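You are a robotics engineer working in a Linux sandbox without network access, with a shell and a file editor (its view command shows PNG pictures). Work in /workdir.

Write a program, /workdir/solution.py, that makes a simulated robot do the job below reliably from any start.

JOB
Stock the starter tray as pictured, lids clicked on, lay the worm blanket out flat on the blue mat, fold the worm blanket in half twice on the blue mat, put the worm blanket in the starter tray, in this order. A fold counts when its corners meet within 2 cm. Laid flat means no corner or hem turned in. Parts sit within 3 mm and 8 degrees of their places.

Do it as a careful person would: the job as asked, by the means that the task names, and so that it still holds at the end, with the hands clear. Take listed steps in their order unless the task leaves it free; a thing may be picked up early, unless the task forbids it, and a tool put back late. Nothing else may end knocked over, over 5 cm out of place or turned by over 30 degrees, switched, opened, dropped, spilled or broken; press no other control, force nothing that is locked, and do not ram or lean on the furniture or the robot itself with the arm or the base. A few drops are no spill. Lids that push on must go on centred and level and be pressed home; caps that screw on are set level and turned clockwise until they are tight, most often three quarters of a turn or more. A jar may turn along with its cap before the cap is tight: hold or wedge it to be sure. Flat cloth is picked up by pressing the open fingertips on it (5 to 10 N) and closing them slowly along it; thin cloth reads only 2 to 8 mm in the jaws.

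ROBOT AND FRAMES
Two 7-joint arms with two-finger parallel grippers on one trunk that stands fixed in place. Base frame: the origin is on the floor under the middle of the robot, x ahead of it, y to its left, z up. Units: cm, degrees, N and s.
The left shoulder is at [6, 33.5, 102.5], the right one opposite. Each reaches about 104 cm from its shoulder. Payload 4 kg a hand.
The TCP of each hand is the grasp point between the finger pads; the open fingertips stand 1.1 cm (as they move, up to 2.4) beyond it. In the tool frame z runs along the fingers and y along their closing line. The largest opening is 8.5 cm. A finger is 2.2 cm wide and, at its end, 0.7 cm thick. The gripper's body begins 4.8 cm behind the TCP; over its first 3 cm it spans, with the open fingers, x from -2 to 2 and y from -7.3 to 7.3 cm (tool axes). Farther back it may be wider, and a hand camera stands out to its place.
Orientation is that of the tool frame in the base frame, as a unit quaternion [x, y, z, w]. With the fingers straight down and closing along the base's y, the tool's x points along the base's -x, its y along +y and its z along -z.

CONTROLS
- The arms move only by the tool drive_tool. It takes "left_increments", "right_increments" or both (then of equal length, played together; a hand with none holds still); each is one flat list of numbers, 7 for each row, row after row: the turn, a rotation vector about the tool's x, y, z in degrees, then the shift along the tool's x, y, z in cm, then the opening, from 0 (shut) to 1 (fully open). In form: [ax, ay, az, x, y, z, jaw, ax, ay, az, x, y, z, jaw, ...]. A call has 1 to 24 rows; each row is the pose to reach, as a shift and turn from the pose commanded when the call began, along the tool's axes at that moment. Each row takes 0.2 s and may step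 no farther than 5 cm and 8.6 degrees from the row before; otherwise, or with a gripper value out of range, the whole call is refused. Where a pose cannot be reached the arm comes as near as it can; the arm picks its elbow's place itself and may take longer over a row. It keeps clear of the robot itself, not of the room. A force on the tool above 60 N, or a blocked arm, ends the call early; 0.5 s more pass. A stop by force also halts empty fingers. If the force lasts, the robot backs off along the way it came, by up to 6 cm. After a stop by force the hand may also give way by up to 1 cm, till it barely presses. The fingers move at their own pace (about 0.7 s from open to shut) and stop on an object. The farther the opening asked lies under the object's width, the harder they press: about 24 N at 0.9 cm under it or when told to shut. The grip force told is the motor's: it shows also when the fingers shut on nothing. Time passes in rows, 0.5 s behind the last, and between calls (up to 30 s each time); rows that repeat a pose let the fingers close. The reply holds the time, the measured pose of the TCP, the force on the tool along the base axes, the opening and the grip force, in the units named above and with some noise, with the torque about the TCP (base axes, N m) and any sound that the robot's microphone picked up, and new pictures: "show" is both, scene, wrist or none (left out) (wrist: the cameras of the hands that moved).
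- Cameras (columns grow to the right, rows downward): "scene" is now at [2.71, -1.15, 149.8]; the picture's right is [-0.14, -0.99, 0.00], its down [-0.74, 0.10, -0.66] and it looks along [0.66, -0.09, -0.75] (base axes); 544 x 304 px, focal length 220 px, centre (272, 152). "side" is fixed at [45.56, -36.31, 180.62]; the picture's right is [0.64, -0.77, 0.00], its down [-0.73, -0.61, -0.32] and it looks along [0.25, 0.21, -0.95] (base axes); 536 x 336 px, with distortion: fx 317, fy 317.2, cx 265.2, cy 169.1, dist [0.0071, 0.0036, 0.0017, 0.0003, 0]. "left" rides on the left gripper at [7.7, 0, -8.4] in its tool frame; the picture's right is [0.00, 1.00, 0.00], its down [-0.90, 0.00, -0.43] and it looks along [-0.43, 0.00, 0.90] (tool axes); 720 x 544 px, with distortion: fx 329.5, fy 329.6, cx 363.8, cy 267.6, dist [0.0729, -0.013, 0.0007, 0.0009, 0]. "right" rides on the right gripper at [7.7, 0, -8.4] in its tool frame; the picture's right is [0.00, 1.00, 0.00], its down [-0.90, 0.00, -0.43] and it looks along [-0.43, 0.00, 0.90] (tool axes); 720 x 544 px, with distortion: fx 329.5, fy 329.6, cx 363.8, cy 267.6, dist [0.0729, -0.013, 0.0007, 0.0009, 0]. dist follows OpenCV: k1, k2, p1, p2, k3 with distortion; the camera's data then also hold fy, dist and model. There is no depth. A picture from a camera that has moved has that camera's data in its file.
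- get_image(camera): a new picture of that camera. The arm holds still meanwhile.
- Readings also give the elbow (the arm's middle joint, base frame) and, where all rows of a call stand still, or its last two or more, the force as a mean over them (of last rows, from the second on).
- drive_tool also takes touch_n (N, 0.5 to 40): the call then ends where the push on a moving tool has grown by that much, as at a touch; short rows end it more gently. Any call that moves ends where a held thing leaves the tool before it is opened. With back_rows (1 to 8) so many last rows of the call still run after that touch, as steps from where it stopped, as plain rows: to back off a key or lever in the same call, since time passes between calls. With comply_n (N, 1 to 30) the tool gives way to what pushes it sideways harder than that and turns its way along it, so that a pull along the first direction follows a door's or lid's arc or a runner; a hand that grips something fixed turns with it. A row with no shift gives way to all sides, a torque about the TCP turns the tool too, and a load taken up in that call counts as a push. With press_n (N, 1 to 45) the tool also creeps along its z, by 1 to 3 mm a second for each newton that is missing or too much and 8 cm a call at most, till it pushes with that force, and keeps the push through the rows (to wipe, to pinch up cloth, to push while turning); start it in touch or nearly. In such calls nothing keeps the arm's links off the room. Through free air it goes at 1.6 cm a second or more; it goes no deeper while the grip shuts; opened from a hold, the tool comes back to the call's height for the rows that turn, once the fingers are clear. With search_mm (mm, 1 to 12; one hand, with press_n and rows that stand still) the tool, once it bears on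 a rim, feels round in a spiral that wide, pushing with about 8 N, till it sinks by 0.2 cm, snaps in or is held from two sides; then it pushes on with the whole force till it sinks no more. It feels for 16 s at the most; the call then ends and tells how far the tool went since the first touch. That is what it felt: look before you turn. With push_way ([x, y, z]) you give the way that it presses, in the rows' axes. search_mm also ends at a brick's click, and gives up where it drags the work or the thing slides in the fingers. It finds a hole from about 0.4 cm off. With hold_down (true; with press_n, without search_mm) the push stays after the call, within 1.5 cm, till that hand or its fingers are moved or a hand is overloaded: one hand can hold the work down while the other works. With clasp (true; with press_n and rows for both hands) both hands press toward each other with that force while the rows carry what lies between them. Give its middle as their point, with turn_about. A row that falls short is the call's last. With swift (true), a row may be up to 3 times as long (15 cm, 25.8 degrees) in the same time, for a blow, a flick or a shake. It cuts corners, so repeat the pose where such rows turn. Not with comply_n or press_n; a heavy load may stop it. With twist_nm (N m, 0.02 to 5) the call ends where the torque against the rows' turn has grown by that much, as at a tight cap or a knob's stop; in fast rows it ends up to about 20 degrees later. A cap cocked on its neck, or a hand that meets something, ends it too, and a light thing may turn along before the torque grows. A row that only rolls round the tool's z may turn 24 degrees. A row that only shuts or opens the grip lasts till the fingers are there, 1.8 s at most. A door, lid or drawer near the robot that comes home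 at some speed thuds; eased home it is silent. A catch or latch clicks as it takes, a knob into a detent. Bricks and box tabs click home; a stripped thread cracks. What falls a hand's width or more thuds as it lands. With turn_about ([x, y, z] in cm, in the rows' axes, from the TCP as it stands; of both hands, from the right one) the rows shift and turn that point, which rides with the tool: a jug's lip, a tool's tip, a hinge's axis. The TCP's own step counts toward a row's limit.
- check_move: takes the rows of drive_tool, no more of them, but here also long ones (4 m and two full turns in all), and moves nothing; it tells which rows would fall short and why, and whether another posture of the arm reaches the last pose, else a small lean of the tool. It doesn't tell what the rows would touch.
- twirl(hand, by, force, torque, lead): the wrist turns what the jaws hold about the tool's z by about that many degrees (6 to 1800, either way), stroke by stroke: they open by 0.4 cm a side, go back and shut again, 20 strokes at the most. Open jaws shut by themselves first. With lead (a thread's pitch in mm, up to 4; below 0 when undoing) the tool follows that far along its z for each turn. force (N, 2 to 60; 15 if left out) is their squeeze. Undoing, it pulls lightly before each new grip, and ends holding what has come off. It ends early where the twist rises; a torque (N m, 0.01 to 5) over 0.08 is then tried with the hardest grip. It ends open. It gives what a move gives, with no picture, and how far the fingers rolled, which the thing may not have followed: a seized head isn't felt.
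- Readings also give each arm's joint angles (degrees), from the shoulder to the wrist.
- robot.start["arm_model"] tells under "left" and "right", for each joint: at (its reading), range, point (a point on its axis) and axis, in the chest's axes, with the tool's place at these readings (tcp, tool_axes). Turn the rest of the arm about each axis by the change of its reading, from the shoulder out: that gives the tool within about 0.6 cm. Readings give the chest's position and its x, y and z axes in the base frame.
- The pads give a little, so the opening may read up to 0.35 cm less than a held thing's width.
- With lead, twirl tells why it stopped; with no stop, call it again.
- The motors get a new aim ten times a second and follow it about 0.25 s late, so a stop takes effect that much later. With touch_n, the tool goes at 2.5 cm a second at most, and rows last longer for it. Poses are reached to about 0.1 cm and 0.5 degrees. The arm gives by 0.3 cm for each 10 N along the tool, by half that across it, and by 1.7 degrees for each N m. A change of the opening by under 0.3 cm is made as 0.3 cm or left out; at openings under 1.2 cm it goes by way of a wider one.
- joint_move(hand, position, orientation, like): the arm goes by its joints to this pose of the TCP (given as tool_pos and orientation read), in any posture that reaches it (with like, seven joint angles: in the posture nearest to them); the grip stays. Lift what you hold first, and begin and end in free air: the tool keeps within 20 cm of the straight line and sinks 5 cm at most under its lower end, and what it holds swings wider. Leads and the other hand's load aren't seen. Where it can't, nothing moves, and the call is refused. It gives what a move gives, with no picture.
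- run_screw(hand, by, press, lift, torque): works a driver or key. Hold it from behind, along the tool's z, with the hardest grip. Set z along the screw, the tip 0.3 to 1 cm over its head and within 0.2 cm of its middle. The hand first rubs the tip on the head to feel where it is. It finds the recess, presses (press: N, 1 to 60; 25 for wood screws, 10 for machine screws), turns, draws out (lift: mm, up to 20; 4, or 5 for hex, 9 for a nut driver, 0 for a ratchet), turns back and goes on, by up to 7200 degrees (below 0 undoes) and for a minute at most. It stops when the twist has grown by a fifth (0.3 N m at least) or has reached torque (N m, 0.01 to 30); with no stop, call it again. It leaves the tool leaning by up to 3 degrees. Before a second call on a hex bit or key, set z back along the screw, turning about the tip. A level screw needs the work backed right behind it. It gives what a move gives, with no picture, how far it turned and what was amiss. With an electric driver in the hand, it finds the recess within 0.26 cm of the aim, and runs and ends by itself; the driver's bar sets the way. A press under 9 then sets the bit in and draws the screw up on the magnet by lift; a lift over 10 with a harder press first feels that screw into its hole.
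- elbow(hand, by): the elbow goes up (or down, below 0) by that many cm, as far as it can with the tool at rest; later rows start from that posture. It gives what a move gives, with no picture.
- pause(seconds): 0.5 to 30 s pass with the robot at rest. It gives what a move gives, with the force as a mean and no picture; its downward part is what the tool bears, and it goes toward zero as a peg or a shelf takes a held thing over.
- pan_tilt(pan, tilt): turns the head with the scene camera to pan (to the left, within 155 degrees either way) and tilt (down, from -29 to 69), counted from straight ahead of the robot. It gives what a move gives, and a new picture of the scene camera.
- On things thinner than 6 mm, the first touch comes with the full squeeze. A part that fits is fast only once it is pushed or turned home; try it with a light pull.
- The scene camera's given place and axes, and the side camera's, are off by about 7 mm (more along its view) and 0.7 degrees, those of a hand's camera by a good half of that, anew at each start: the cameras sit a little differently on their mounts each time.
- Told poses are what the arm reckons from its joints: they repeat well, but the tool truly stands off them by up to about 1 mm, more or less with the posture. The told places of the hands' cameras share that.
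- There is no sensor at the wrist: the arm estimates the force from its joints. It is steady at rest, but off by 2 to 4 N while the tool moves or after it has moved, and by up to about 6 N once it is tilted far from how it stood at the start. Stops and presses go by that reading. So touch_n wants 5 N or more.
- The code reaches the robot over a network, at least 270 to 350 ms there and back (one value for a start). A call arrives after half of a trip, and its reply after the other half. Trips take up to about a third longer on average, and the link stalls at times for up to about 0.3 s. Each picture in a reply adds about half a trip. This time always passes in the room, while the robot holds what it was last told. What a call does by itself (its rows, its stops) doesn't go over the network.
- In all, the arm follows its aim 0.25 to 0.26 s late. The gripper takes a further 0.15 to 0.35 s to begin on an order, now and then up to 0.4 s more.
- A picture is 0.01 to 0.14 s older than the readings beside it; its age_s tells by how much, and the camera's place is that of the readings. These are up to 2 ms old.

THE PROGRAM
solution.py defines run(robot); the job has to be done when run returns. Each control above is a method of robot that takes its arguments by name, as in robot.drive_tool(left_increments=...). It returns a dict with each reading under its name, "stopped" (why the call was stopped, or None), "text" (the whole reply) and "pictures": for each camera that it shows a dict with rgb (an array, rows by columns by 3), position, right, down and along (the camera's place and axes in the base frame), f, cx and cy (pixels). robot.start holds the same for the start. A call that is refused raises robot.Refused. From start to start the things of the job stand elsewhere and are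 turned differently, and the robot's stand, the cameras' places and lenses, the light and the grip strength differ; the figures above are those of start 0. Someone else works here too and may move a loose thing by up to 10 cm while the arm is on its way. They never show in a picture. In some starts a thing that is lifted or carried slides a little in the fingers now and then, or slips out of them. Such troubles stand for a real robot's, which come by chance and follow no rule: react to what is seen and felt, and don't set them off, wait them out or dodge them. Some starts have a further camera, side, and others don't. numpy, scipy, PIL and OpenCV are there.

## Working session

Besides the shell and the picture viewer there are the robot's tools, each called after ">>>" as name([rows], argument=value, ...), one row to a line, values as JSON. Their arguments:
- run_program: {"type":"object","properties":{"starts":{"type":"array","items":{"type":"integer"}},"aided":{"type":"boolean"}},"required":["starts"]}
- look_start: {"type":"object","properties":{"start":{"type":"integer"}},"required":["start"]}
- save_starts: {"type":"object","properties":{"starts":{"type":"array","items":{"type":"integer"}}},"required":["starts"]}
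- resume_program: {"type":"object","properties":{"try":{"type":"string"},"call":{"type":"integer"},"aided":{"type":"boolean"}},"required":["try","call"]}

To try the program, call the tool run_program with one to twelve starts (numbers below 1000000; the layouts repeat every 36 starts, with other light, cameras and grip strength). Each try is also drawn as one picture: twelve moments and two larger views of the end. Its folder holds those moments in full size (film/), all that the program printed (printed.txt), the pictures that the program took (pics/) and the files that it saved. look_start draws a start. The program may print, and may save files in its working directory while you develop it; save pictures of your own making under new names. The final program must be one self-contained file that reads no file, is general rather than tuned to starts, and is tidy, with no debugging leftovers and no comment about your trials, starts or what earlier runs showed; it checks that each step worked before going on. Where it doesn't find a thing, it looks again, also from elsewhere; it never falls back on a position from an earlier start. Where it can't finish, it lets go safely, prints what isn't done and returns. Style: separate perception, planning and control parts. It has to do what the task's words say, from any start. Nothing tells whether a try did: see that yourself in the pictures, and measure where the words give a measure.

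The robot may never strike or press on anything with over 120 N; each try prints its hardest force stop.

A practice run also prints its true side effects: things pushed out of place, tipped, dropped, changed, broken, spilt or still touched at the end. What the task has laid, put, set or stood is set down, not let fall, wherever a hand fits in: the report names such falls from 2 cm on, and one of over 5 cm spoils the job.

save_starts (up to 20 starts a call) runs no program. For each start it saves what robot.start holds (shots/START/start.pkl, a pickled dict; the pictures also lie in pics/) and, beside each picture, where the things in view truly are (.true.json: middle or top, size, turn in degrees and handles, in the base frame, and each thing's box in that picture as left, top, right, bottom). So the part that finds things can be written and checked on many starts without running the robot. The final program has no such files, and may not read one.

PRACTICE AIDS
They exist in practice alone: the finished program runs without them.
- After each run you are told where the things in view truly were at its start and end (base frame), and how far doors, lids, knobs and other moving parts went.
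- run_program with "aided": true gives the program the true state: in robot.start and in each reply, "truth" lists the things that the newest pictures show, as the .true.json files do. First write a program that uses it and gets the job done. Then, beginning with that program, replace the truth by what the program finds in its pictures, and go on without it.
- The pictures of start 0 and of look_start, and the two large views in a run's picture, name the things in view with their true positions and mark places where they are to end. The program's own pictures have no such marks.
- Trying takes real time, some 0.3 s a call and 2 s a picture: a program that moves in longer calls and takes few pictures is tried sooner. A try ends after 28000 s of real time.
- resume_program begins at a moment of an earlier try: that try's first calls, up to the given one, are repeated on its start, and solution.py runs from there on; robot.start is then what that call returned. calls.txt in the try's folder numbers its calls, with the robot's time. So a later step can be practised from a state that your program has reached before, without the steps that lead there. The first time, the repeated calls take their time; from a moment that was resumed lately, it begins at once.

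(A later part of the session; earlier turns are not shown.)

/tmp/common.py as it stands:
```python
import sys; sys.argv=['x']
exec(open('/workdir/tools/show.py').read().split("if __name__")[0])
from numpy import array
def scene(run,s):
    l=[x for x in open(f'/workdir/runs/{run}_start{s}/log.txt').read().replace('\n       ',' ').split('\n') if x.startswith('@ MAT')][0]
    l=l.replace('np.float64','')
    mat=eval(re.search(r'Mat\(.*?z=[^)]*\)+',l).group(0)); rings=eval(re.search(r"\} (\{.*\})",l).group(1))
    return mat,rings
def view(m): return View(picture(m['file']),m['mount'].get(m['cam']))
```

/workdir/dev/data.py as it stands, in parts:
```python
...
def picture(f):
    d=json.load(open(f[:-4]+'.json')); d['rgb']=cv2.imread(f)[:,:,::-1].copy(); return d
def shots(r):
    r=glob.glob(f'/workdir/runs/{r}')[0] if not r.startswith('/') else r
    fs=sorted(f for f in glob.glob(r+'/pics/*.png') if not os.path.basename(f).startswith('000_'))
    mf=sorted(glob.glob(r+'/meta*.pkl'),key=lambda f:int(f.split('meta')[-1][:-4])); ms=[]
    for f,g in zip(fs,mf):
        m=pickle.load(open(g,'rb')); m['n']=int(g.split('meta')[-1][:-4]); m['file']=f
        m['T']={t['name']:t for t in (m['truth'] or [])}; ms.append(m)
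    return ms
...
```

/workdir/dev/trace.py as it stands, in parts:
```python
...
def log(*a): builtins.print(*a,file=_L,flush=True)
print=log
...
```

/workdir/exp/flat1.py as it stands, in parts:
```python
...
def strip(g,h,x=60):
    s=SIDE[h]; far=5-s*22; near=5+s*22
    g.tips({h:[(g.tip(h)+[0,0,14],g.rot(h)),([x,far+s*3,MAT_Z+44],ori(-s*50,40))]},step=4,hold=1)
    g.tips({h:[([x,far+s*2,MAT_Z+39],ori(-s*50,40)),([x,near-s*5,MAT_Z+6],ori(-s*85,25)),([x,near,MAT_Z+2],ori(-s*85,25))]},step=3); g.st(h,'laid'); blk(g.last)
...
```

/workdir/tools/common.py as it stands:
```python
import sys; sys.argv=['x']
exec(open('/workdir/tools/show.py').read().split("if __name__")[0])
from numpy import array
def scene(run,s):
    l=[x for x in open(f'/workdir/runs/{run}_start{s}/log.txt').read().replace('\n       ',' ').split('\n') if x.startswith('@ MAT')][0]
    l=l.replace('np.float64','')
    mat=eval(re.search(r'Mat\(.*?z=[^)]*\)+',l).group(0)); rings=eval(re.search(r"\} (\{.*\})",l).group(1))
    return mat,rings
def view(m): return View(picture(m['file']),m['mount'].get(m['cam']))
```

View /workdir/v/a.png

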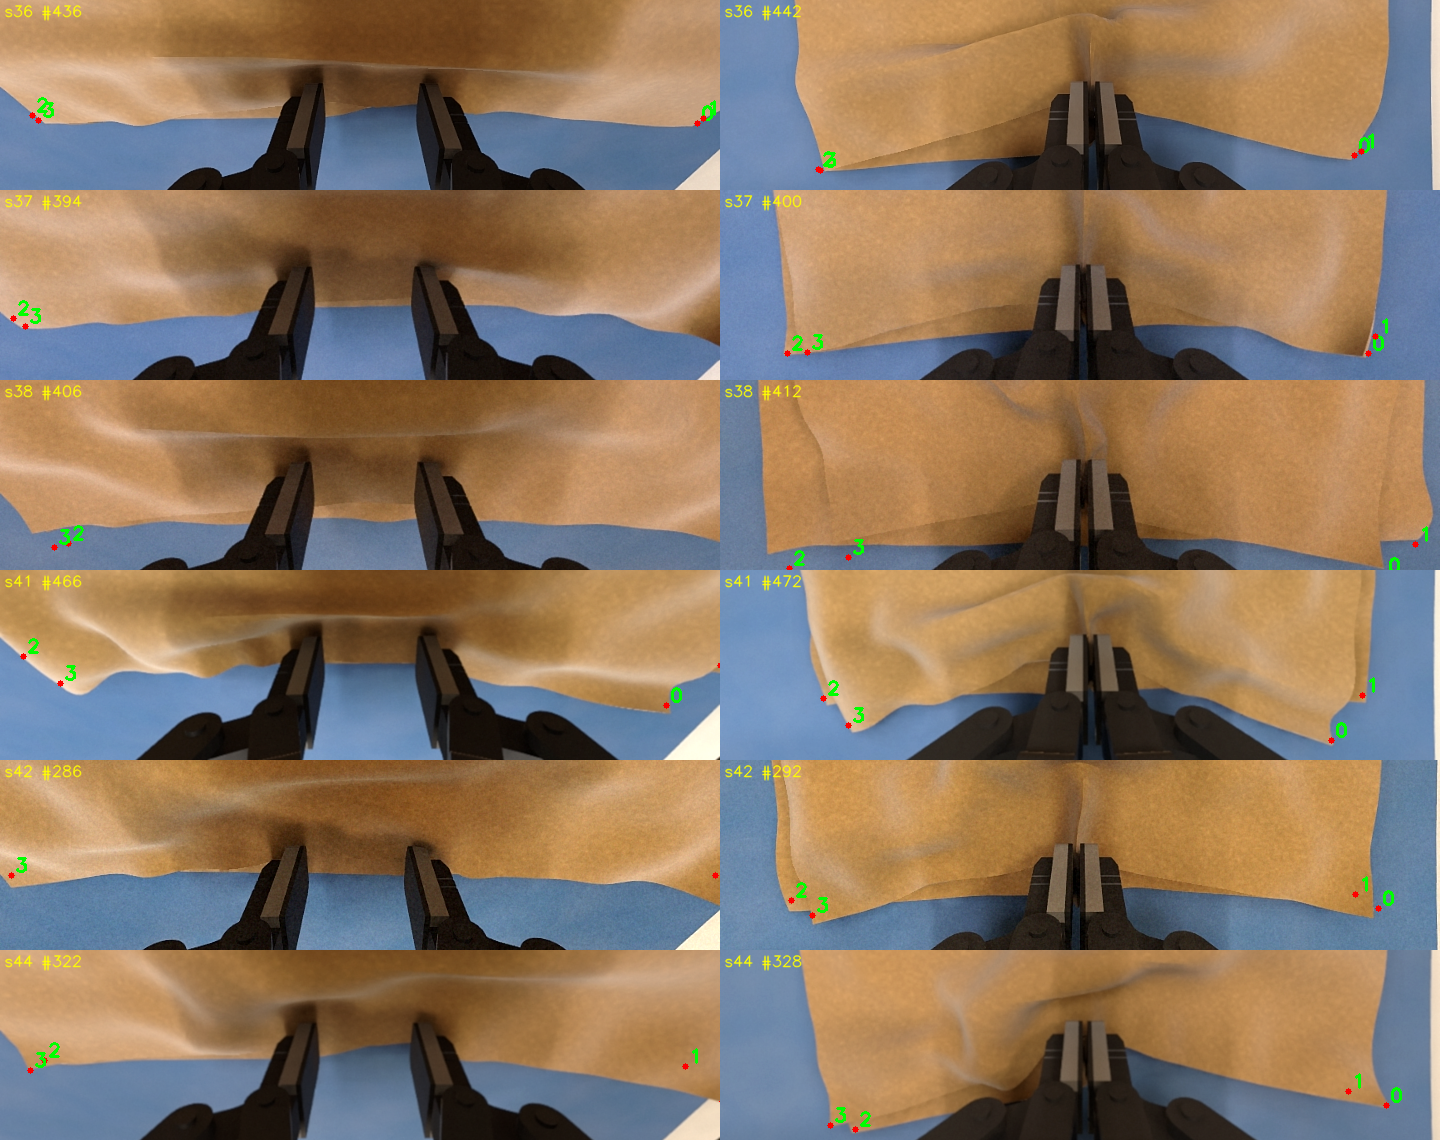

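View /workdir/v/b.png

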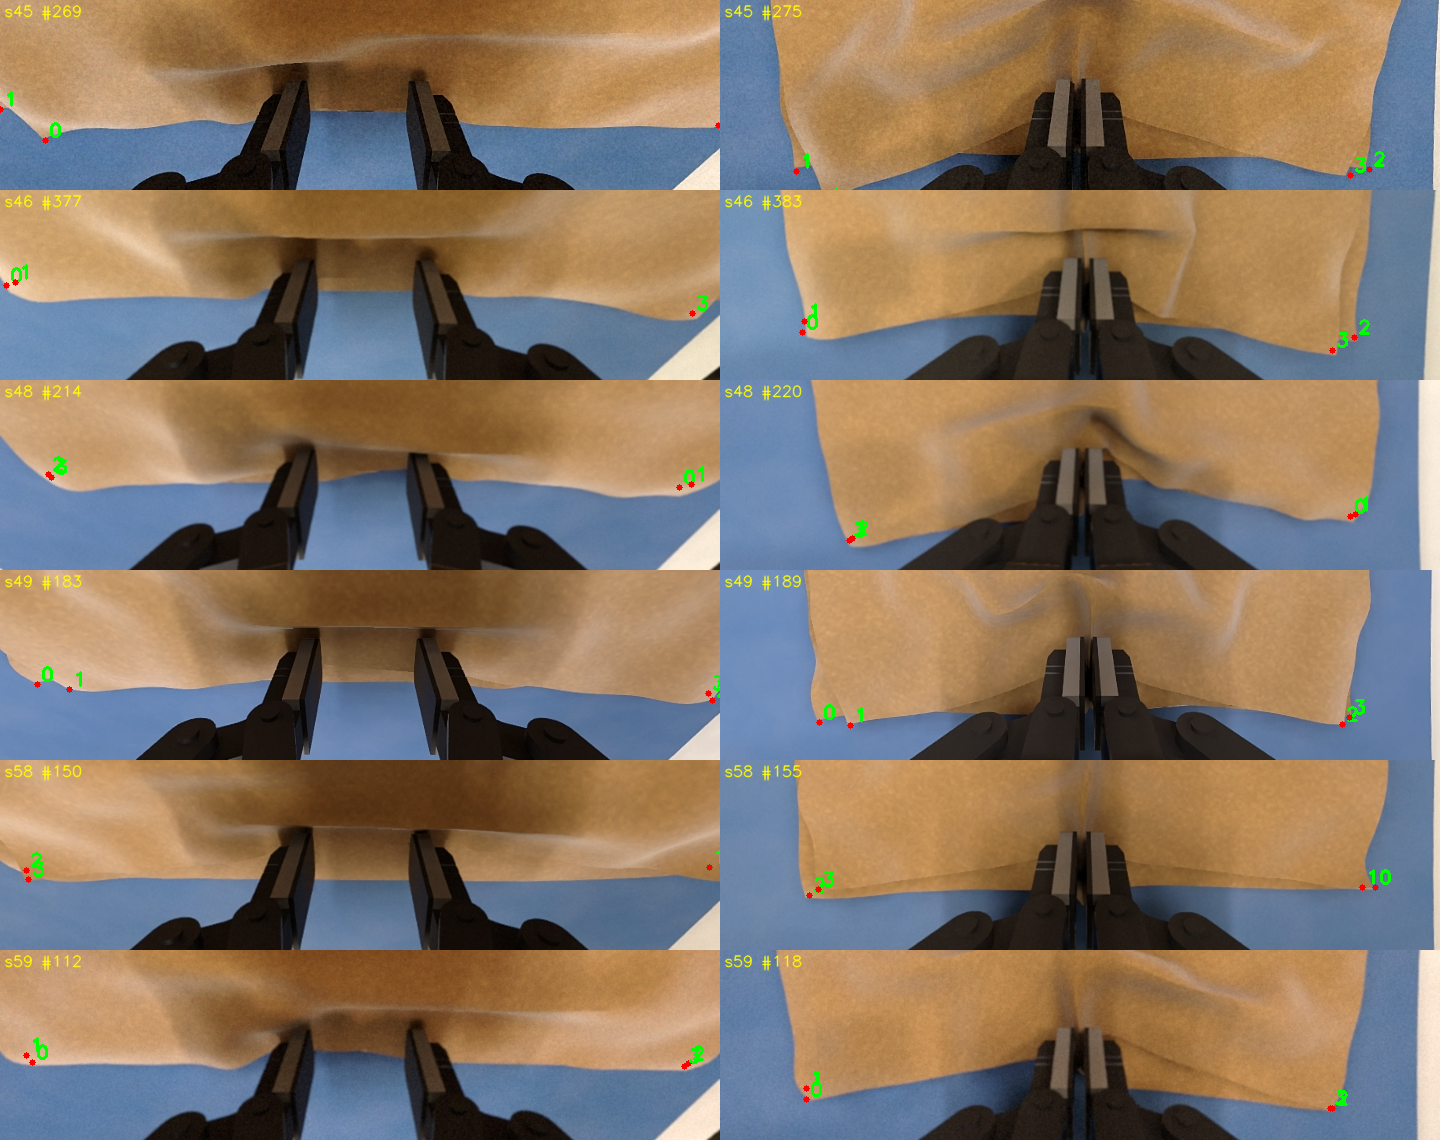

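```bash
cd /workdir; ls runs | tr '\n' ' '; cat exp/f3.py exp/f5.py; grep -E "TRUE" runs/019*/log.txt | cut -c1-260; echo; grep -E "TRUE" runs/021*/log.txt | cut -c1-260; cat exp/g0.py exp/g4.py
```

```text
003_start0 004_start0 005_start0 005_start1 005_start2 005_start3 006_start0 006_start1 006_start2 006_start3 006_start4 006_start5 007_start0 007_start1 007_start2 007_start3 007_start5 007_start6 007_start8 007_start9 008_start0 008_start1 008_start2 008_start3 008_start5 008_start6 008_start8 008_start9 009_start0 009_start1 009_start10 009_start11 009_start2 009_start3 009_start4 009_start5 009_start6 009_start7 009_start8 009_start9 011_start12 011_start13 012_start12 013_start13 014_start0 014_start1 014_start10 014_start11 014_start2 014_start3 014_start4 014_start5 014_start6 014_start7 014_start8 014_start9 015_start0 016_start0 017_start0 018_start0 019_start0 020_start0 021_start0 022_start0 023_start0 024_start0 024_start1 024_start10 024_start11 024_start2 024_start3 024_start4 024_start5 024_start6 024_start7 024_start8 024_start9 025_start12 025_start13 025_start14 025_start15 025_start16 025_start17 025_start18 025_start19 025_start20 025_start21 025_start22 025_start23 026_start23 027_start23 028_start23 029_start23 030_start36 030_start37 030_start38 030_start39 030_start40 030_start41 030_start42 030_start43 030_start44 030_start45 030_start46 030_start47 031_start48 031_start49 031_start50 031_start51 031_start52 031_start53 031_start54 031_start55 031_start56 031_start57 031_start58 031_start59 def main(robot):
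    a,st,f=restore(robot); f.__class__=Y; a.rise(HANDS,10); a.rest('right'); a.look('right')
    C=f.first(0.55); P={k:c.place for k,c in C.items()}
    l,r=(P[1,1]+P[-1,1])/2,(P[1,-1]+P[-1,-1])/2; d=unit(l-r); y=heading(d)
    f.nip({'left':l,'right':r+0.8*d},{'left':(y-180,30,4.4),'right':(y,25,4.4)},force=7,edge=0.2)
    f.drape(np.array([69.0,7.0]),np.array([-1.0,0]),11,f.mat.z,angle=90,height=1.2)
    f.pack(f.see('fold2'),1)
def rolled(hand,toe,yaw,pitch,jaw,roll):
    p,axes,_=tp(hand,toe,yaw,pitch,jaw); axes=turn(xyz(way(yaw),0),-SIDE[hand]*roll)@axes
    return toe-axes@[TOE[0],0,tip_length(jaw)],axes,jaw
class Z(Y):
    def first(s,offset=0):
        C=s.see('start'); P={k:c.place for k,c in C.items()}
        far,near=(P[1,1]+P[1,-1])/2+[0,offset],(P[-1,1]+P[-1,-1])/2+[0,offset]; d=unit(far-near); y=heading(d)
        s.arms.go('left',(72,14,102),hand_axes(0,28),4)
        s.nip({'left':far-2.0*d,'right':near+1.3*d},{'left':(y,28,4.0),'right':(y,22,4.0)})
        s.drape(np.array([67.8,-2.5]),np.array([0,1.0]),16.3,s.mat.z,angle=0)
        return s.see('fold1')
    def sides(s,edges,bite=2.0,op=3.8,roll=3,force=6):
        arms,z=s.arms,s.mat.z; along=unit(edges['left']-edges['right']); fw=-square(along); y=heading(fw)
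        def pose(h,up): return rolled(h,xyz(edges[h]-1.05*fw+SIDE[h]*(op/2-bite)*along,z+up),y,0,op,roll)
        P={h:[pose(h,14),pose(h,4)] for h in HANDS}; log('CAN',arms.can_move(P)); arms.move(P)
        for h in HANDS:
            v=arms.look(h,True); ts=np.arange(-2.5,2.5,0.02)
            pl=edges[h]+SIDE[h]*ts[:,None,None]*along+np.arange(0,2.5,.1)[None,:,None]*fw
            e=np.median(ts[np.argmin(blanket_chart(v,s.mat,pl,z+0.3),axis=0)]); log('NOTE edge',h,e); edges[h]=edges[h]+SIDE[h]*e*along
        arms.move({h:[pose(h,0.7)] for h in HANDS},step=1.2); arms.press_down(HANDS,force,4)
        down=unit(sum(arms.axes(h).T@-UP for h in HANDS))
        arms.move({h:[(arms.tcp(h)-xyz(SIDE[h]*(op/2-0.35)*along,0),None,0)] for h in HANDS},least_rows=8,hold=1,press_n=force,push_way=down.tolist())
        arms.rise(HANDS,0.9,hold=3); note(arms,'pinched'); log('toes',edges,{h:(arms.toe(h),round(arms.yaw(h)),arms.width(h)) for h in HANDS}); s.pics()
    def lay(s,end,back,drop,z,height=1.2,run=4,clear=2.5):
        arms=s.arms; held,_=s.held_bar(); A={h:(arms.axes(h)) for h in HANDS}
        bar=lambda d,up:Bar(xyz(end+d*back,z+up),held.angle,held.span+0.2)
        def paths(bars): return {h:[(b.toe(h)-A[h]@TOE,A[h],None) for b in bars] for h in HANDS}
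        top=replace(held,middle=xyz(held.middle,s.mat.z+drop+clear),span=held.span+0.2)
        lifting=[top,bar(drop+run,drop+clear)]; laying=[bar(drop+run,drop+0.9),bar(drop+run-5,drop-1.8),bar(2.5,2.4),bar(0,height)]
        log('CAN',arms.can_move(paths(lifting+laying)))
        arms.move(paths(lifting[:1]),step=2.0,hold=3); note(arms,'lifted'); s.pics()
        arms.move(paths(lifting[1:]),step=2.0,hold=4); note(arms,'hanging')
        arms.move(paths(laying),step=1.5); note(arms,'laid'); s.pics()
        arms.move({h:[(arms.tcp(h)+xyz(SIDE[h]*1.4*way(held.angle),0),None,3.6)] for h in HANDS},least_rows=5,hold=1); note(arms,'opened')
        arms.rise(HANDS,10,step=2.5); note(arms,'released'); s.pics()
    def pack(s,C):
        a,st=s.arms,s.stocker
        s.grab({'left':C[-1,1],'right':C[-1,-1]},{'left':(0.9,0.9,-45,0,7.4),'right':(0.5,0.5,45,0,6.2)},force=6,shift=0.5)
        middle,along,inward=tray_frame(st.rings)
        s.drape(middle+17.0*inward-6.5*along,along,12.0,st.table+TRAY_FLOOR,angle=90,height=1.0,run=1.5,clear=4.5,via=[Bar(np.array([70,-6,91.]),90,s.held_bar()[0].span)])
        a.rise(HANDS,4); a.rest('left'); st.view_from((70,-27,100),0,15,8.5); note(a,'END')
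def main(robot):
    a,st,f=restore(robot); f.__class__=Z; a.rise(HANDS,10); a.rest('right'); a.look('right')
    C=f.first(0.4); P={k:c.place for k,c in C.items()}
    f.sides({'left':(P[1,1]+P[-1,1])/2,'right':(P[1,-1]+P[-1,-1])/2})
    f.lay(np.array([70.5,f.held_bar()[0].middle[1]]),np.array([-1.0,0]),11.8,f.mat.z)
    f.pack(f.see('fold2'))
TRUE start [[54.3, 27.7, 74.7], [55.4, -8.3, 74.3], [80.7, -9.8, 74.7], [79.5, 27.4, 74.7]] open 0.92 top 76.0 dist [36.0, 25.3, 37.2, 25.2, 45.9, 43.1]
TRUE pinched [[53.5, 26.1, 74.7], [54.9, -7.6, 74.6], [81.3, -8.2, 74.6], [80.3, 26.4, 74.3]] open 0.89 top 76.7 dist [33.7, 26.4, 34.6, 26.8, 44.2, 42.4]
TRUE hanging [[55.0, 19.9, 76.8], [56.5, 19.0, 76.3], [83.2, 17.9, 75.9], [81.9, 18.7, 76.1]] open 0.09 top 94.5 dist [1.8, 26.7, 1.5, 26.9, 28.3, 25.4]
TRUE laid [[55.0, 14.1, 75.1], [56.1, 14.4, 74.3], [83.8, 14.4, 74.3], [82.5, 15.4, 74.4]] open 0.48 top 76.8 dist [1.4, 27.7, 1.6, 27.5, 28.8, 26.4]
TRUE opened [[55.0, 14.1, 75.1], [56.1, 14.4, 74.3], [83.8, 14.4, 74.3], [82.4, 15.4, 74.5]] open 0.5 top 76.3 dist [1.4, 27.7, 1.7, 27.4, 28.8, 26.3]
TRUE released [[55.0, 14.1, 75.1], [56.1, 14.4, 74.3], [83.8, 14.4, 74.3], [82.4, 15.4, 74.5]] open 0.5 top 76.3 dist [1.4, 27.7, 1.7, 27.4, 28.8, 26.3]
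TRUE fold1 [[55.0, 14.1, 75.1], [56.1, 14.4, 74.3], [83.8, 14.4, 74.3], [82.4, 15.4, 74.5]] open 0.5 top 76.3 dist [1.4, 27.7, 1.7, 27.4, 28.8, 26.3]
TRUE pinched [[56.8, 14.3, 75.1], [56.7, 14.4, 74.9], [83.8, 13.7, 74.3], [80.9, 15.1, 74.4]] open 0.45 top 77.7 dist [0.2, 27.1, 3.2, 24.1, 27.0, 24.2]
TRUE hanging [[50.9, 15.5, 75.5], [62.2, 7.6, 74.3], [62.4, 8.4, 74.4], [52.8, 13.6, 76.1]] open 0.15 top 89.5 dist [13.8, 0.8, 11.0, 2.8, 13.6, 11.3]
TRUE laid [[57.0, 15.7, 75.6], [62.3, 7.6, 74.3], [62.6, 8.3, 74.3], [59.3, 13.9, 75.2]] open 0.24 top 77.8 dist [9.8, 0.8, 6.6, 2.9, 9.4, 7.0]
TRUE opened [[57.4, 15.9, 75.5], [62.2, 7.6, 74.3], [62.6, 8.3, 74.3], [59.2, 14.3, 75.0]] open 0.27 top 77.6 dist [9.7, 0.8, 6.9, 2.5, 9.3, 7.4]
TRUE released [[57.4, 16.0, 75.6], [62.2, 7.6, 74.3], [62.6, 8.3, 74.3], [59.2, 14.3, 75.0]] open 0.27 top 77.6 dist [9.8, 0.8, 6.9, 2.5, 9.4, 7.4]
TRUE fold2 [[57.4, 16.0, 75.6], [62.2, 7.6, 74.3], [62.6, 8.3, 74.3], [59.2, 14.3, 75.0]] open 0.27 top 77.6 dist [9.8, 0.8, 6.9, 2.5, 9.4, 7.4]
TRUE pinched [[57.3, 15.1, 75.6], [62.2, 7.6, 74.3], [62.6, 8.3, 74.3], [59.8, 12.9, 75.5]] open 0.24 top 78.7 dist [9.1, 0.8, 5.5, 3.3, 8.7, 5.9]
TRUE hanging [[84.4, -15.8, 92.3], [88.3, -34.6, 83.8], [89.0, -33.1, 82.1], [82.7, -28.4, 79.8]] open 0.14 top 96.3 dist [21.0, 2.4, 8.2, 17.8, 20.6, 9.3]
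TRUE laid [[71.0, -15.4, 76.5], [73.7, -34.4, 74.5], [80.0, -33.3, 74.5], [82.1, -29.4, 74.5]] open 0.21 top 80.4 dist [19.3, 6.4, 4.4, 18.0, 20.1, 9.8]
TRUE opened [[71.3, -14.9, 74.5], [73.7, -34.4, 74.5], [80.1, -33.3, 74.5], [82.1, -29.3, 74.5]] open 0.23 top 78.4 dist [19.6, 6.5, 4.5, 18.0, 20.4, 9.8]
TRUE released [[71.3, -14.8, 74.5], [73.7, -34.4, 74.5], [80.1, -33.3, 74.5], [82.1, -29.3, 74.5]] open 0.23 top 78.4 dist [19.7, 6.5, 4.5, 18.1, 20.5, 9.8]
TRUE END [[71.3, -14.8, 74.5], [73.7, -34.4, 74.5], [80.1, -33.3, 74.5], [82.1, -29.3, 74.5]] open 0.23 top 78.4 dist [19.7, 6.5, 4.5, 18.1, 20.5, 9.8]

TRUE start [[54.3, 27.7, 74.7], [55.4, -8.3, 74.3], [80.7, -9.8, 74.7], [79.5, 27.4, 74.7]] open 0.92 top 76.0 dist [36.0, 25.3, 37.2, 25.2, 45.9, 43.1]
TRUE pinched [[54.0, 26.7, 74.7], [55.0, -7.6, 74.6], [81.4, -8.2, 74.6], [80.2, 26.2, 74.3]] open 0.89 top 76.1 dist [34.3, 26.4, 34.4, 26.2, 44.4, 42.2]
TRUE hanging [[54.8, 18.8, 75.9], [55.9, 18.0, 75.7], [81.9, 17.8, 75.6], [81.6, 19.1, 76.2]] open 0.07 top 94.5 dist [1.4, 26.0, 1.5, 26.8, 27.1, 25.7]
TRUE laid [[54.9, 14.9, 75.3], [55.4, 14.6, 74.7], [82.9, 14.5, 74.3], [82.3, 14.8, 74.5]] open 0.49 top 76.5 dist [0.8, 27.5, 0.7, 27.4, 28.0, 26.9]
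TRUE opened [[54.9, 14.8, 75.3], [55.4, 14.5, 74.8], [82.9, 14.5, 74.3], [82.3, 14.8, 74.5]] open 0.51 top 75.5 dist [0.8, 27.5, 0.7, 27.4, 28.0, 26.9]
TRUE released [[54.9, 14.8, 75.3], [55.4, 14.5, 74.8], [82.9, 14.5, 74.3], [82.3, 14.8, 74.5]] open 0.51 top 75.5 dist [0.8, 27.5, 0.7, 27.4, 28.0, 26.9]
TRUE fold1 [[54.9, 14.8, 75.3], [55.4, 14.5, 74.8], [82.9, 14.5, 74.3], [82.3, 14.8, 74.5]] open 0.51 top 75.5 dist [0.8, 27.5, 0.7, 27.4, 28.0, 26.9]
TRUE pinched [[55.2, 14.9, 75.2], [55.6, 14.6, 74.7], [82.6, 14.5, 74.3], [81.9, 14.7, 74.5]] open 0.48 top 75.8 dist [0.7, 27.0, 0.8, 26.7, 27.4, 26.3]
TRUE lifted [[62.7, 14.3, 77.3], [65.5, 12.9, 76.1], [74.6, 13.0, 76.3], [75.1, 13.5, 77.7]] open 0.2 top 89.5 dist [3.4, 9.1, 1.6, 12.4, 12.0, 9.8]
TRUE hanging [[49.8, 14.5, 77.3], [53.3, 13.0, 76.1], [61.5, 13.0, 76.5], [62.0, 13.5, 77.9]] open 0.2 top 89.7 dist [4.0, 8.2, 1.6, 12.3, 11.8, 8.9]
TRUE laid [[57.8, 15.5, 74.9], [58.0, 14.5, 74.7], [62.7, 13.1, 74.3], [66.7, 13.3, 74.3]] open 0.29 top 77.1 dist [1.0, 4.9, 4.0, 9.2, 5.5, 8.8]
TRUE opened [[57.7, 15.5, 75.0], [58.0, 14.5, 74.8], [62.7, 13.1, 74.3], [66.7, 13.3, 74.3]] open 0.29 top 77.2 dist [1.1, 4.9, 4.0, 9.3, 5.6, 8.8]
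TRUE released [[57.7, 15.5, 75.0], [58.0, 14.5, 74.8], [62.7, 13.1, 74.3], [66.7, 13.3, 74.3]] open 0.29 top 77.2 dist [1.1, 4.9, 4.0, 9.3, 5.6, 8.8]
TRUE fold2 [[57.7, 15.5, 75.0], [58.0, 14.5, 74.8], [62.7, 13.1, 74.3], [66.7, 13.3, 74.3]] open 0.29 top 77.2 dist [1.1, 4.9, 4.0, 9.3, 5.6, 8.8]
TRUE pinched [[58.3, 14.1, 76.8], [58.9, 13.4, 75.8], [62.6, 13.0, 74.3], [66.7, 13.3, 74.3]] open 0.25 top 77.4 dist [1.4, 4.0, 4.1, 8.8, 5.1, 7.9]
TRUE hanging [[83.6, -17.1, 93.9], [84.3, -17.6, 93.0], [80.9, -13.4, 75.9], [84.5, -13.5, 78.0]] open 0.15 top 95.5 dist [1.2, 17.9, 4.2, 16.3, 18.6, 15.6]
TRUE laid [[71.5, -17.2, 78.6], [71.8, -17.5, 77.4], [81.2, -13.4, 75.7], [84.5, -13.9, 77.0]] open 0.28 top 79.0 dist [1.3, 10.4, 3.6, 13.5, 10.8, 13.2]
TRUE opened [[70.3, -16.7, 75.1], [70.6, -17.0, 74.9], [81.2, -13.4, 75.6], [84.6, -13.8, 77.0]] open 0.31 top 77.7 dist [0.5, 11.2, 3.7, 14.7, 11.4, 14.5]
TRUE released [[70.3, -16.7, 75.1], [70.6, -17.0, 74.9], [81.2, -13.4, 75.6], [84.6, -13.8, 77.0]] open 0.31 top 77.7 dist [0.5, 11.2, 3.7, 14.7, 11.4, 14.5]
TRUE END [[70.3, -16.7, 75.1], [70.6, -17.0, 74.9], [81.2, -13.4, 75.6], [84.6, -13.8, 77.0]] open 0.31 top 77.7 dist [0.5, 11.2, 3.7, 14.7, 11.4, 14.5]
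array=np.array
def restore(robot):
    a=begin(robot); st=Stocker(a); f=Folder(a,st)
    f.mat=Mat(array([71.45,9.49]),array([17.94,21.43]),0.135,74.09)
    a.mount={'left':array([0.11,-0.54,-0.41,0.06,-0.02,-0.65]),'right':array([0.22,-0.22,0.5,-0.45,0.14,0.37])}
    st.rings={'green':array([85.87,-42.78,74.24]),'blue':array([80.77,-42.73,74.24]),'red':array([75.7,-42.71,74.24]),'yellow':array([70.48,-42.72,74.24])}; st.table=73.89
    st.filled={c:2 for c in st.rings}; a.rest('right'); a.look('right')
    return a,st,f
def TC(a): return np.array(truth(a.robot.truth)['own_corners'])
def drag(f,strokes,force=7,look=True):
    a=f.arms; z=f.mat.z
    pose=lambda h,up:toe_pose(h,xyz(strokes[h][0],z+up),radial(h,strokes[h][0]),15,jaw=0)
    log('@ DRAG',force,{h:(np.round(p,1).tolist(),np.round(d,1).tolist()) for h,(p,d) in strokes.items()})
    a.move({h:[pose(h,up) for up in (12,4)] for h in strokes})
    if look: [a.look(h,True) for h in strokes]
    a.move({h:[pose(h,1.3)] for h in strokes},step=1.2)
    a.press_down(strokes,force+1,8); note(a,'pressed')
    a.slide({h:d for h,(p,d) in strokes.items()},force,step=0.4,hold=1); note(a,'dragged'); log('@ toes',_toes(f))
    a.rise(strokes,11,step=2.5); note(a,'freed')
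def side_pinches(left,right,bite=2.0,op=3.8):
    across=unit(left-right)
    return {h:Pinch(h,'edge',p,-SIDE[h]*across,bite-op/2,heading(across)-90,0,op,shift=op/2-0.3,roll=3,aside=-1.1*SIDE[h]) for h,p in zip(HANDS,(left,right))}
def pics(a): [a.look(h,True) for h in HANDS]
def side_fold(f,offset=0,pitch=35,bite=2.0):
    a=f.arms; sh=Sheet(f.survey()); o=np.array([offset,0])
    P=side_pinches(sh.left+o,sh.right+o,bite); f.aim(P); f.touch_down(P,7); f.close_on(P); pics(a)
    L=replace(plan_second_laying(f.mat,f.held_bar()),pitches=(pitch,pitch)); f.lay(L); pics(a)
    a.shift({h:xyz((0,SIDE[h]*1.0),0.3) for h in HANDS},jaw=3.0,least_rows=5,hold=1); note(a,'opened'); a.rise(HANDS,11,step=2.5); note(a,'released'); pics(a)
def side_pack(f,bite=2.2):
    a=f.arms; sh=Sheet(f.survey()); fw=unit(sh.far-sh.near)
    P=side_pinches(sh.near_left.place+1.6*fw,sh.near_right.place+1.6*fw,bite,4.2); f.aim(P); f.touch_down(P,7); f.close_on(P); pics(a)
    L=plan_packing(f.stocker.rings,f.held_bar()); L=replace(L,pitches=(35,35),end=replace(L.end,middle=L.end.middle+[0.5,0.8,0])); f.lay(L); pics(a)
    a.shift({h:xyz((0,0),0.3) for h in HANDS},jaw=2.2,least_rows=5,hold=1); note(a,'opened'); a.rise(HANDS,13,step=2.5); note(a,'released'); f.survey_bay()
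def crease_grip(f,bite,op,rolls,ins=(0.7,1.4),pitch=26):
    a=f.arms; sh=Sheet(f.survey()); across=unit(sh.near_left.place-sh.near_right.place); fw=-square(across)
    log('@ GRIP',bite,op,rolls,ins)
    P={h:Pinch(h,'edge',c.place-2.2*SIDE[h]*across,fw,bite-op/2,heading(-SIDE[h]*across),pitch,op,shift=op/2-0.3,roll=r,aside=(2.2-i)*SIDE[h]) for h,c,r,i in zip(HANDS,(sh.near_left,sh.near_right),rolls,ins)}
    a.move(f.approach(P))
    for h,p in P.items():
        v=a.look(h,True); p.place=f.finder.edge(v,p.place,fw); inw=-SIDE[h]*across
        p.place=p.place+(((f.finder.edge(v,p.place+2*fw-2.2*inw,inw)-p.place)@inw)+2.2)*inw
    f.touch_down(P)
    a.slide({h:p.shift*p.inward for h,p in P.items()},PRESS,jaw=0,least_rows=8,hold=4); a.rise(P,0.9,hold=3); log('@ held',_toes(f)); note(a,'pinched'); pics(a)
def main(robot):
    a,st,f=restore(robot); A=np.array
    f.fold_again()
    for V in ((2.0,3.2,(9,14)),(2.6,3.8,(9,14)),(1.6,3.0,(14,18))):
        crease_grip(f,*V); L=plan_second_laying(f.mat,f.held_bar()); f.lay(L); f.let_go(HANDS,-1.2*L.back)
    crease_grip(f,2.0,3.2,(9,14))
    L=plan_packing(st.rings,f.held_bar()); f.lay(L); f.let_go(HANDS,-1.2*L.back); f.survey_bay()
```

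```bash
cd /workdir; cat > tools/asym.py <<'E'
# asymmetry of the left pinch of fold 2 in each layer (true corners), and the packet that came of it
import sys,re,numpy as np
np.set_printoptions(precision=1,suppress=True,linewidth=200,sign='+',floatmode='fixed')
run=sys.argv[1]
for s in sys.argv[2].split(','):
    last=order=None; st=0; var=''
    for l in open(f'/workdir/runs/{run}_start{s}/log.txt'):
        m=re.search(r'(\[\[.*?\]\]) open',l)
        if m: last=np.array(eval(m.group(1)))
        if l.startswith('@ VAR'): var=l[6:].strip()
        if l.startswith('@ FOLD_ACROSS'):
            c=last; mm=c.mean(0); order=[int(np.argmax((c-mm)[:,:2]@d)) for d in((1,1),(1,-1),(-1,-1),(-1,1))]
        if l.startswith('@ FOLD_AGAIN'): st=1
        if l.startswith('trouble') and st:
            if st>1: print(out,'!',l[9:40].strip())
            st=0
        if st==1 and l.startswith('@ aim'): c0=last[order]
        if st==1 and l.startswith('@ held'):
            toe=np.array([float(x) for x in re.search(r'l\[(.*?)\]',l).group(1).split()]); st=2; w=re.search(r'w([\d.]+)',l).group(1); out=f'{s} {var}'
        elif st==2 and l.startswith('TRUE pinched'):
            c=last[order]; d=(c-c0)[:,0]*[-1,-1,1,1]; a=abs(c[:,0]-toe[0])
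            out=f"{s} {var} e {(c0[1,1]-c0[0,1]+c0[2,1]-c0[3,1])/2:+.1f} w{w} drawn up(F,N) {d[[0,3]]} low {d[[1,2]]} asym up {(a[0]-a[3])/2:+.1f} low {(a[1]-a[2])/2:+.1f} dy up {(c-c0)[[0,3],1]} low {(c-c0)[[1,2],1]}"; st=3
        elif st==3 and l.startswith('@ held'): out+=' r'+re.findall(r'w([\d.]+)',l)[1]
        elif st==3 and l.startswith('TRUE survey'):
            c=last[order][:,:2]; print(out,'=> %.1f'%np.linalg.norm(c[:,None]-c,axis=-1).max(),'out',c[0]-c[3],'in',c[1]-c[2],'in-out',(c[1]+c[2]-c[0]-c[3])/2); st=0
E
python tools/asym.py 030 36,37,38,40,41,42,44,45,46; python tools/asym.py 031 48,49,50,53,54,55,56,57,58,59; python -c "import mujoco" 2>&1
```

```text
36 {'UNROLL_DEPTH': -0.4} e -0.1 w0.31 drawn up(F,N) [+1.9 +1.7] low [+1.8 +1.5] asym up -0.0 low -0.0 dy up [+0.3 +0.2] low [+0.5 +0.0] r0.2 => 1.7 out [+0.9 -0.6] in [-1.4 +1.0] in-out [+0.2 +0.2]
37 {'UNROLL_DEPTH': 1.4} e -0.2 w0.24 drawn up(F,N) [+1.9 +1.8] low [+1.4 +1.7] asym up +0.5 low +0.2 dy up [+0.3 +0.7] low [+0.7 +0.8] r0.2 => 1.9 out [+0.5 -0.5] in [+0.7 +0.0] in-out [+1.3 +0.3]
38 {'UNROLL_DEPTH': -0.4} e -0.1 w0.24 drawn up(F,N) [+2.4 +2.6] low [+0.2 +0.4] asym up -0.3 low -0.5 dy up [+0.0 +0.4] low [+0.1 +0.0] ! the lower layer was not caught
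38 {'UNROLL_DEPTH': -0.4} e -0.1 w0.27 drawn up(F,N) [+2.8 +1.8] low [+2.2 +1.3] asym up -0.3 low -0.9 dy up [+1.3 +0.3] low [+1.5 +0.4] r0.27 => 2.5 out [-0.1 -0.3] in [-2.0 +1.5] in-out [+1.4 +0.2]
41 {'UNROLL_DEPTH': -0.4} e -1.6 w0.23 drawn up(F,N) [+2.0 +2.1] low [+1.7 +1.3] asym up +0.1 low -0.2 dy up [+0.9 +0.5] low [+1.0 +0.5] r0.59 => 3.4 out [+2.1 -2.3] in [-0.1 -0.1] in-out [+1.7 -0.8]
42 {'UNROLL_DEPTH': 1.4} e -0.3 w0.29 drawn up(F,N) [+2.3 +1.9] low [+1.9 +1.6] asym up -0.4 low +0.4 dy up [+0.7 +0.7] low [+0.9 +0.5] r0.25 => 1.3 out [+0.6 -0.3] in [+0.7 +0.3] in-out [+0.4 +0.7]
44 {'UNROLL_DEPTH': -0.4} e +0.2 w0.17 drawn up(F,N) [+2.9 +1.6] low [+3.5 +1.5] asym up -0.5 low -0.6 dy up [+1.2 -0.1] low [+1.3 -0.1] r0.19 => 3.8 out [-0.9 +0.8] in [-2.6 +2.8] in-out [-1.0 +0.3]
45 {'UNROLL_DEPTH': -0.4} e -0.9 w0.24 drawn up(F,N) [+2.4 +2.4] low [+1.8 +1.2] asym up -0.5 low -0.1 dy up [+0.7 +0.7] low [+0.8 +0.7] r0.2 => 1.5 out [+0.7 +0.9] in [+0.7 -0.2] in-out [+0.8 -0.4]
45 {'UNROLL_DEPTH': 1.4} e -0.7 w0.28 drawn up(F,N) [+1.7 +2.1] low [+1.4 +1.5] asym up +0.1 low -0.2 dy up [+0.5 +0.4] low [+0.5 +0.6] r0.2 => 1.7 out [+0.7 +1.5] in [+0.0 +1.2] in-out [+0.6 -0.2]
46 {'UNROLL_DEPTH': 1.4} e -0.5 w0.28 drawn up(F,N) [+2.1 +2.9] low [+1.5 +2.2] asym up +0.8 low +0.3 dy up [+0.8 +0.9] low [+0.5 +1.4] r0.2 => 1.5 out [+0.4 +0.5] in [+0.5 -0.5] in-out [+1.0 +0.5]
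48 plain False e -0.2 w0.24 drawn up(F,N) [+2.7 +1.0] low [+2.9 +1.3] asym up -0.7 low -0.9 dy up [+1.0 -0.1] low [+1.2 +0.0] r0.4 => 4.2 out [-0.4 +1.4] in [-3.0 +2.9] in-out [+0.9 -0.1]
48 plain True e +0.2 w0.24 drawn up(F,N) [+1.3 +2.2] low [-0.0 +1.2] asym up +0.2 low +0.5 dy up [+0.6 +1.3] low [+0.0 +0.6] r0.4 => 12.7 out [+0.3 -1.1] in [+10.2  +1.2] in-out [ +2.2 -10.3]
49 plain False e -0.5 w0.31 drawn up(F,N) [+2.2 +2.1] low [+1.6 +1.4] asym up -0.4 low +0.1 dy up [+0.5 +0.7] low [+0.9 +0.7] r0.68 => 1.1 out [+0.5 -0.4] in [+0.2 +0.6] in-out [+0.7 +0.4]
50 plain True e +0.1 w0.23 drawn up(F,N) [+1.8 +2.0] low [-0.0 +0.0] asym up -0.4 low -0.2 dy up [+0.7 +1.1] low [-0.1 +0.0] ! the lower layer was not caught
53 plain True e +0.3 w0.25 drawn up(F,N) [+1.1 +2.5] low [-0.0 +1.5] asym up +0.6 low +0.3 dy up [+0.8 +1.4] low [-0.1 +1.0] r0.25 => 13.2 out [-0.7 +1.1] in [+12.4  +3.4] in-out [ +1.1 -10.1]
54 plain False e +2.3 w0.27 drawn up(F,N) [+2.2 +0.7] low [+2.3 +1.2] asym up +1.4 low -1.0 dy up [+1.0 -0.4] low [+0.9 +0.2] r0.31 => 4.3 out [+1.8 +2.9] in [-2.3 +1.7] in-out [+1.4 +1.9]
55 plain True e +0.2 w0.2 drawn up(F,N) [+1.2 +2.2] low [-0.0 +0.4] asym up -0.0 low +0.0 dy up [+0.4 +1.2] low [+0.0 +0.1] ! the lower layer was not caught
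55 plain False e -0.3 w0.2 drawn up(F,N) [+0.4 +0.8] low [+0.5 +0.4] asym up -0.1 low -0.1 dy up [-0.3 +0.4] low [+0.0 +0.1] ! the lower layer was not caught
56 plain True e +0.1 w0.24 drawn up(F,N) [+1.2 +2.4] low [-0.0 +0.7] asym up +0.2 low +0.2 dy up [+0.7 +1.6] low [+0.0 +0.3] ! the lower layer was not caught
56 plain False e -0.6 w0.33 drawn up(F,N) [+1.7 +1.8] low [+1.7 +1.5] asym up +0.0 low -0.2 dy up [-0.1 +0.2] low [+0.2 +0.5] r0.24 => 3.4 out [+1.7 -0.2] in [+0.0 +0.8] in-out [+2.4 -0.3]
57 plain True e -0.5 w0.21 drawn up(F,N) [+1.5 +2.2] low [-0.0 +0.0] asym up -0.3 low -0.1 dy up [+0.5 +1.2] low [+0.0 +0.0] ! the lower layer was not caught
57 plain False e -0.5 w0.21 drawn up(F,N) [+2.6 +1.7] low [+2.4 +1.7] asym up -0.3 low -0.8 dy up [+1.5 +0.4] low [+1.4 +0.8] r0.32 => 4.1 out [+1.3 -0.7] in [-2.6 +1.7] in-out [+1.7 -0.5]
57 plain True e -0.1 w0.21 drawn up(F,N) [+1.2 +2.4] low [-0.0 +0.0] asym up +0.1 low -0.2 dy up [+0.4 +1.4] low [+0.0 +0.0] ! the lower layer was not caught
58 plain False e +0.5 w0.37 drawn up(F,N) [+1.9 +1.7] low [+1.8 +1.2] asym up -0.4 low -0.1 dy up [+0.9 +0.8] low [+0.9 +0.7] r0.37 => 1.6 out [+0.7 -0.8] in [+0.3 +0.0] in-out [+1.1 +0.4]
59 plain False e -0.3 w0.41 drawn up(F,N) [+1.3 +2.4] low [+1.4 +2.1] asym up +0.4 low +0.3 dy up [+0.0 +0.5] low [-0.1 +0.7] r0.19 => 3.3 out [+1.8 +2.8] in [+0.2 +1.1] in-out [+1.0 +0.4]
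59 plain True e -0.7 w0.24 drawn up(F,N) [+2.6 +2.1] low [-0.1 +0.1] asym up -0.6 low -0.6 dy up [+1.9 +1.0] low [+0.3 +0.1] ! the lower layer was not caught
```

```bash
cd /workdir; cat > /tmp/r1.py <<'E'
exec(open('/workdir/tools/common.py').read())
for run,ss in (('030',(36,37,38,41,42,44,45,46)),('031',(48,49,50,53,54,55,56,57,58,59))):
  for s in ss:
    o=[]
    for m in shots(f'{run}_start{s}'):
        if 'take_both_hems' in m['who'] or 'fold_again:' in m['who'] or 'take<fold_again' in m['who']:
            d=picture(m['file']); o.append(f"{m['who'][:4]}{m['cam'][0]} {np.degrees(d['right'][2]):+.2f}")
    print(s,' '.join(o))
E
python /tmp/r1.py; grep -A22 "@ FOLD_AGAIN" runs/031_start50/log.txt | cut -c1-200 | head -40; ls runs/031_start50 | grep -v meta | head; sed -n 160,170p runs/031_start50/calls.txt | cut -c1-300
```

```text
36 aim:l +0.11 takel -0.29 takel +0.23 aim:r +0.19
37 aim:l +0.14 takel -0.22 takel +0.30 aim:r -0.07
38 aim:l +0.10 takel -0.33 takel +0.21 aim:l -0.06 takel -0.16 takel +0.34 aim:r +0.06
41 aim:l -0.35 takel -0.29 takel +0.35 aim:r +0.14
42 aim:l -0.10 takel -0.31 takel +0.13 aim:r -0.11
44 aim:l +0.42 takel -0.52 takel +0.52 aim:r -0.19 aim:l +0.30 takel -0.62 takel +0.36 aim:r -0.09
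45 aim:l -0.05 takel -0.23 takel +0.22 aim:r +0.03 aim:l +0.26 takel -0.48 takel +0.47 aim:r -0.13 aim:l -0.05 takel -0.57
46 aim:l +0.11 takel -0.09 takel +0.28 aim:r -0.16
48 aim:l +0.21 barel -0.26 takel +0.55 aim:r -0.15 foldl +0.55 foldr -0.17 aim:l +0.25 takel -0.00 aim:r -0.13 foldl -0.01 foldr +0.09
49 aim:l +0.16 barel -0.31 takel +0.45 aim:r -0.16 foldl +0.45 foldr +0.15
50 aim:l -0.01 takel +0.21
53 aim:l +0.28 takel -0.03 aim:r -0.36 foldl -0.04 foldr +0.57
54 aim:l -0.21 barel -0.29 takel -0.04 aim:r -0.21 foldl -0.04 foldr +0.36
55 aim:l +0.13 takel +0.29 aim:l +0.01 barel -0.56 takel +0.64
56 aim:l -0.12 takel -0.01 aim:l -0.28 barel +0.13 takel -0.12 aim:r -0.14 foldl -0.13 foldr -0.09
57 aim:l +0.16 takel -0.31 aim:l -0.19 barel -0.07 takel +0.28 aim:r +0.25 foldl +0.28 foldr -0.11 aim:l +0.48 takel -0.19 aim:l +0.15 barel -0.14 takel +0.32
58 aim:l +0.33 barel -0.21 takel +0.07 aim:r -0.07 foldl +0.07 foldr +0.14
59 aim:l +0.32 barel +0.05 takel +0.25 aim:r -0.18 foldl +0.26 foldr +0.03 aim:l -0.04 takel +0.06
@ FOLD_AGAIN t428 call 158
159 t431/1566 rest:1215<survey<dressed_half  r[ 52.06 -21.89 103.95] F[-1  4 -1] w8.5 g0   
160 t433/1569 survey:1567<dressed_half<fold_again  l[ 63.01  10.98 109.09] F[-1 -1 -1] w8.5 g0   
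161 PIC survey:1567<dressed_half<fold_again left
TRUE survey [[55.3, 14.8, 75.2], [55.1, 14.0, 74.7], [82.6, 14.5, 74.3], [81.8, 13.4, 75.6]] open 0.52 top 75.6 dist [1.0, 27.5, 1.9, 26.5, 27.3, 26.7]
@ SEEN t433 cover 0.506 len [27.3, 18.8, 27.3, 18.6] skew 0.0 gap [0.6, 19.3] mis [18.6, 0.5, 13.4] at [68.7, 5.2] 0
@ setback 0.0
@ setback 0.0
@ setback 0.0
@ setback 0.0
@ gap 0.39 [-0.  -0.7]
@ aim l edge [69.1 14.7] in -90 d1.3 yaw -90 op4.2 f12
162 t438/1577 aim:1585<take_both_hems<fold_again  l[69.06 13.4  80.52] F[-2 -3  2] w4.21 g0   
163 PIC aim:1592<take_both_hems<fold_again left
@ edge [69.08 14.71] -> [69.08 15.15]
164 t441/1583 touch_down:1602<take_both_hems<fold_again {'touch_n': 10} l[69.08 13.68 77.2 ] F[-2 -1  2] w4.21 g0   
165 t443/1593 touch_down:1604<take_both_hems<fold_again {'press_n': 12} l[69.13 13.68 76.92] F[-4  2 13] w4.29 g2    | B [[55.3, 14.8, 75.3], [55.1, 14.0, 74.7], [82.6, 14.5, 74.3], [81.8, 13.4, 75.6]
@ close [69.1 15.1]
166 t448/1625 close_on:1610<take_both_hems<fold_again {'press_n': 12} l[69.36 13.76 77.06] F[-2 -1 12] w0.27 g23    | B [[57.4, 15.9, 75.0], [55.1, 14.0, 74.7], [82.6, 14.4, 74.3], [80.1, 14.1, 75.6]]
167 t450/1634 close_on:1611<take_both_hems<fold_again  l[69.11 13.77 77.16] F[ 0 -1  3] w0.23 g24    | B [[57.3, 15.9, 75.1], [55.1, 14.0, 74.7], [82.6, 14.4, 74.3], [80.0, 14.1, 75.6]] open 0.5 top 7
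   SHORT left 0.8 [-16.4, 77.8, -66.7, 59.4, 45.9, 63.4, 59.6]
@ held l[69.1 13.8 74.5] w0.23 r[ 51.6 -21.9 101.3] w8.5
TRUE pinched [[57.3, 15.9, 75.1], [55.1, 14.0, 74.7], [82.6, 14.4, 74.3], [80.0, 14.1, 75.6]] open 0.5 top 76.3 dist [2.9, 27.5, 2.9, 22.8, 25.4, 24.9]
--
@ FOLD_AGAIN t470 call 178
179 t472/1702 survey:1567<dressed_half<fold_again  l[ 62.98  10.95 108.91] F[-1  0  3] w8.5 g0   
180 PIC survey:1567<dressed_half<fold_again left
TRUE survey [[57.3, 15.9, 75.1], [55.1, 14.0, 74.7], [82.6, 14.4, 74.3], [79.9, 14.2, 75.6]] open 0.5 top 76.3 dist [2.9, 27.5, 3.0, 22.7, 25.4, 24.8]
@ SEEN t472 cover 0.498 len [26.9, 18.5, 27.6, 19.2] skew 1.3 gap [1.5, 18.9] mis [18.7, 1.6, 13.7] at [68.7, 5.6] -1
@ setback 0.9
@ setback 2.1
@ setback 0.0
@ setback 0.0
@ gap 1.08 [-0.1 -1.4]
@ STROKE t472 call 180 dressing r[78.9 -1.5]by[-0.1 -1.4]
181 t475/1708 rest:1215<stroke<dressed_half  l[ 52.1   32.01 103.95] F[-1 -2  2] w8.5 g0   
182 t479/1713 stroke:1643<dressed_half<fold_again  r[79.06 -1.58 78.16] F[0 2 1] w0.0 g19   
183 t481/1723 stroke:1645<dressed_half<fold_again {'press_n': 8} r[79.15 -1.52 76.81] F[-3  0  6] w0.0 g20   
184 t483/1734 stroke:1646<dressed_half<fold_again {'press_n': 7} r[79.08 -2.37 76.77] F[-1  6  5] w0.0 g19    | B [[57.3, 15.9, 75.1], [55.1, 14.0, 74.7], [82.7, 14.2, 74.3], [80.6, 13.5, 75.6]] open 
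185 t485/1741 stroke:1647<dressed_half<fold_again  r[78.99 -2.8  87.11] F[-2  4 -1] w0.0 g20    | B [[57.3, 15.8, 75.1], [55.1, 14.0, 74.7], [82.7, 14.2, 74.3], [81.3, 13.0, 75.5]] open 0.5 top 76.2
calls.txt
film
film.png
log.txt
pics
printed.txt
solution.py
160 433.2 s drive_tool
161 433.6 s get_image
162 438.2 s drive_tool
163 438.5 s get_image
164 441.0 s drive_tool
165 443.4 s drive_tool
166 448.4 s drive_tool
167 450.1 s drive_tool
168 451.3 s drive_tool
169 451.7 s get_image
170 453.0 s drive_tool
```

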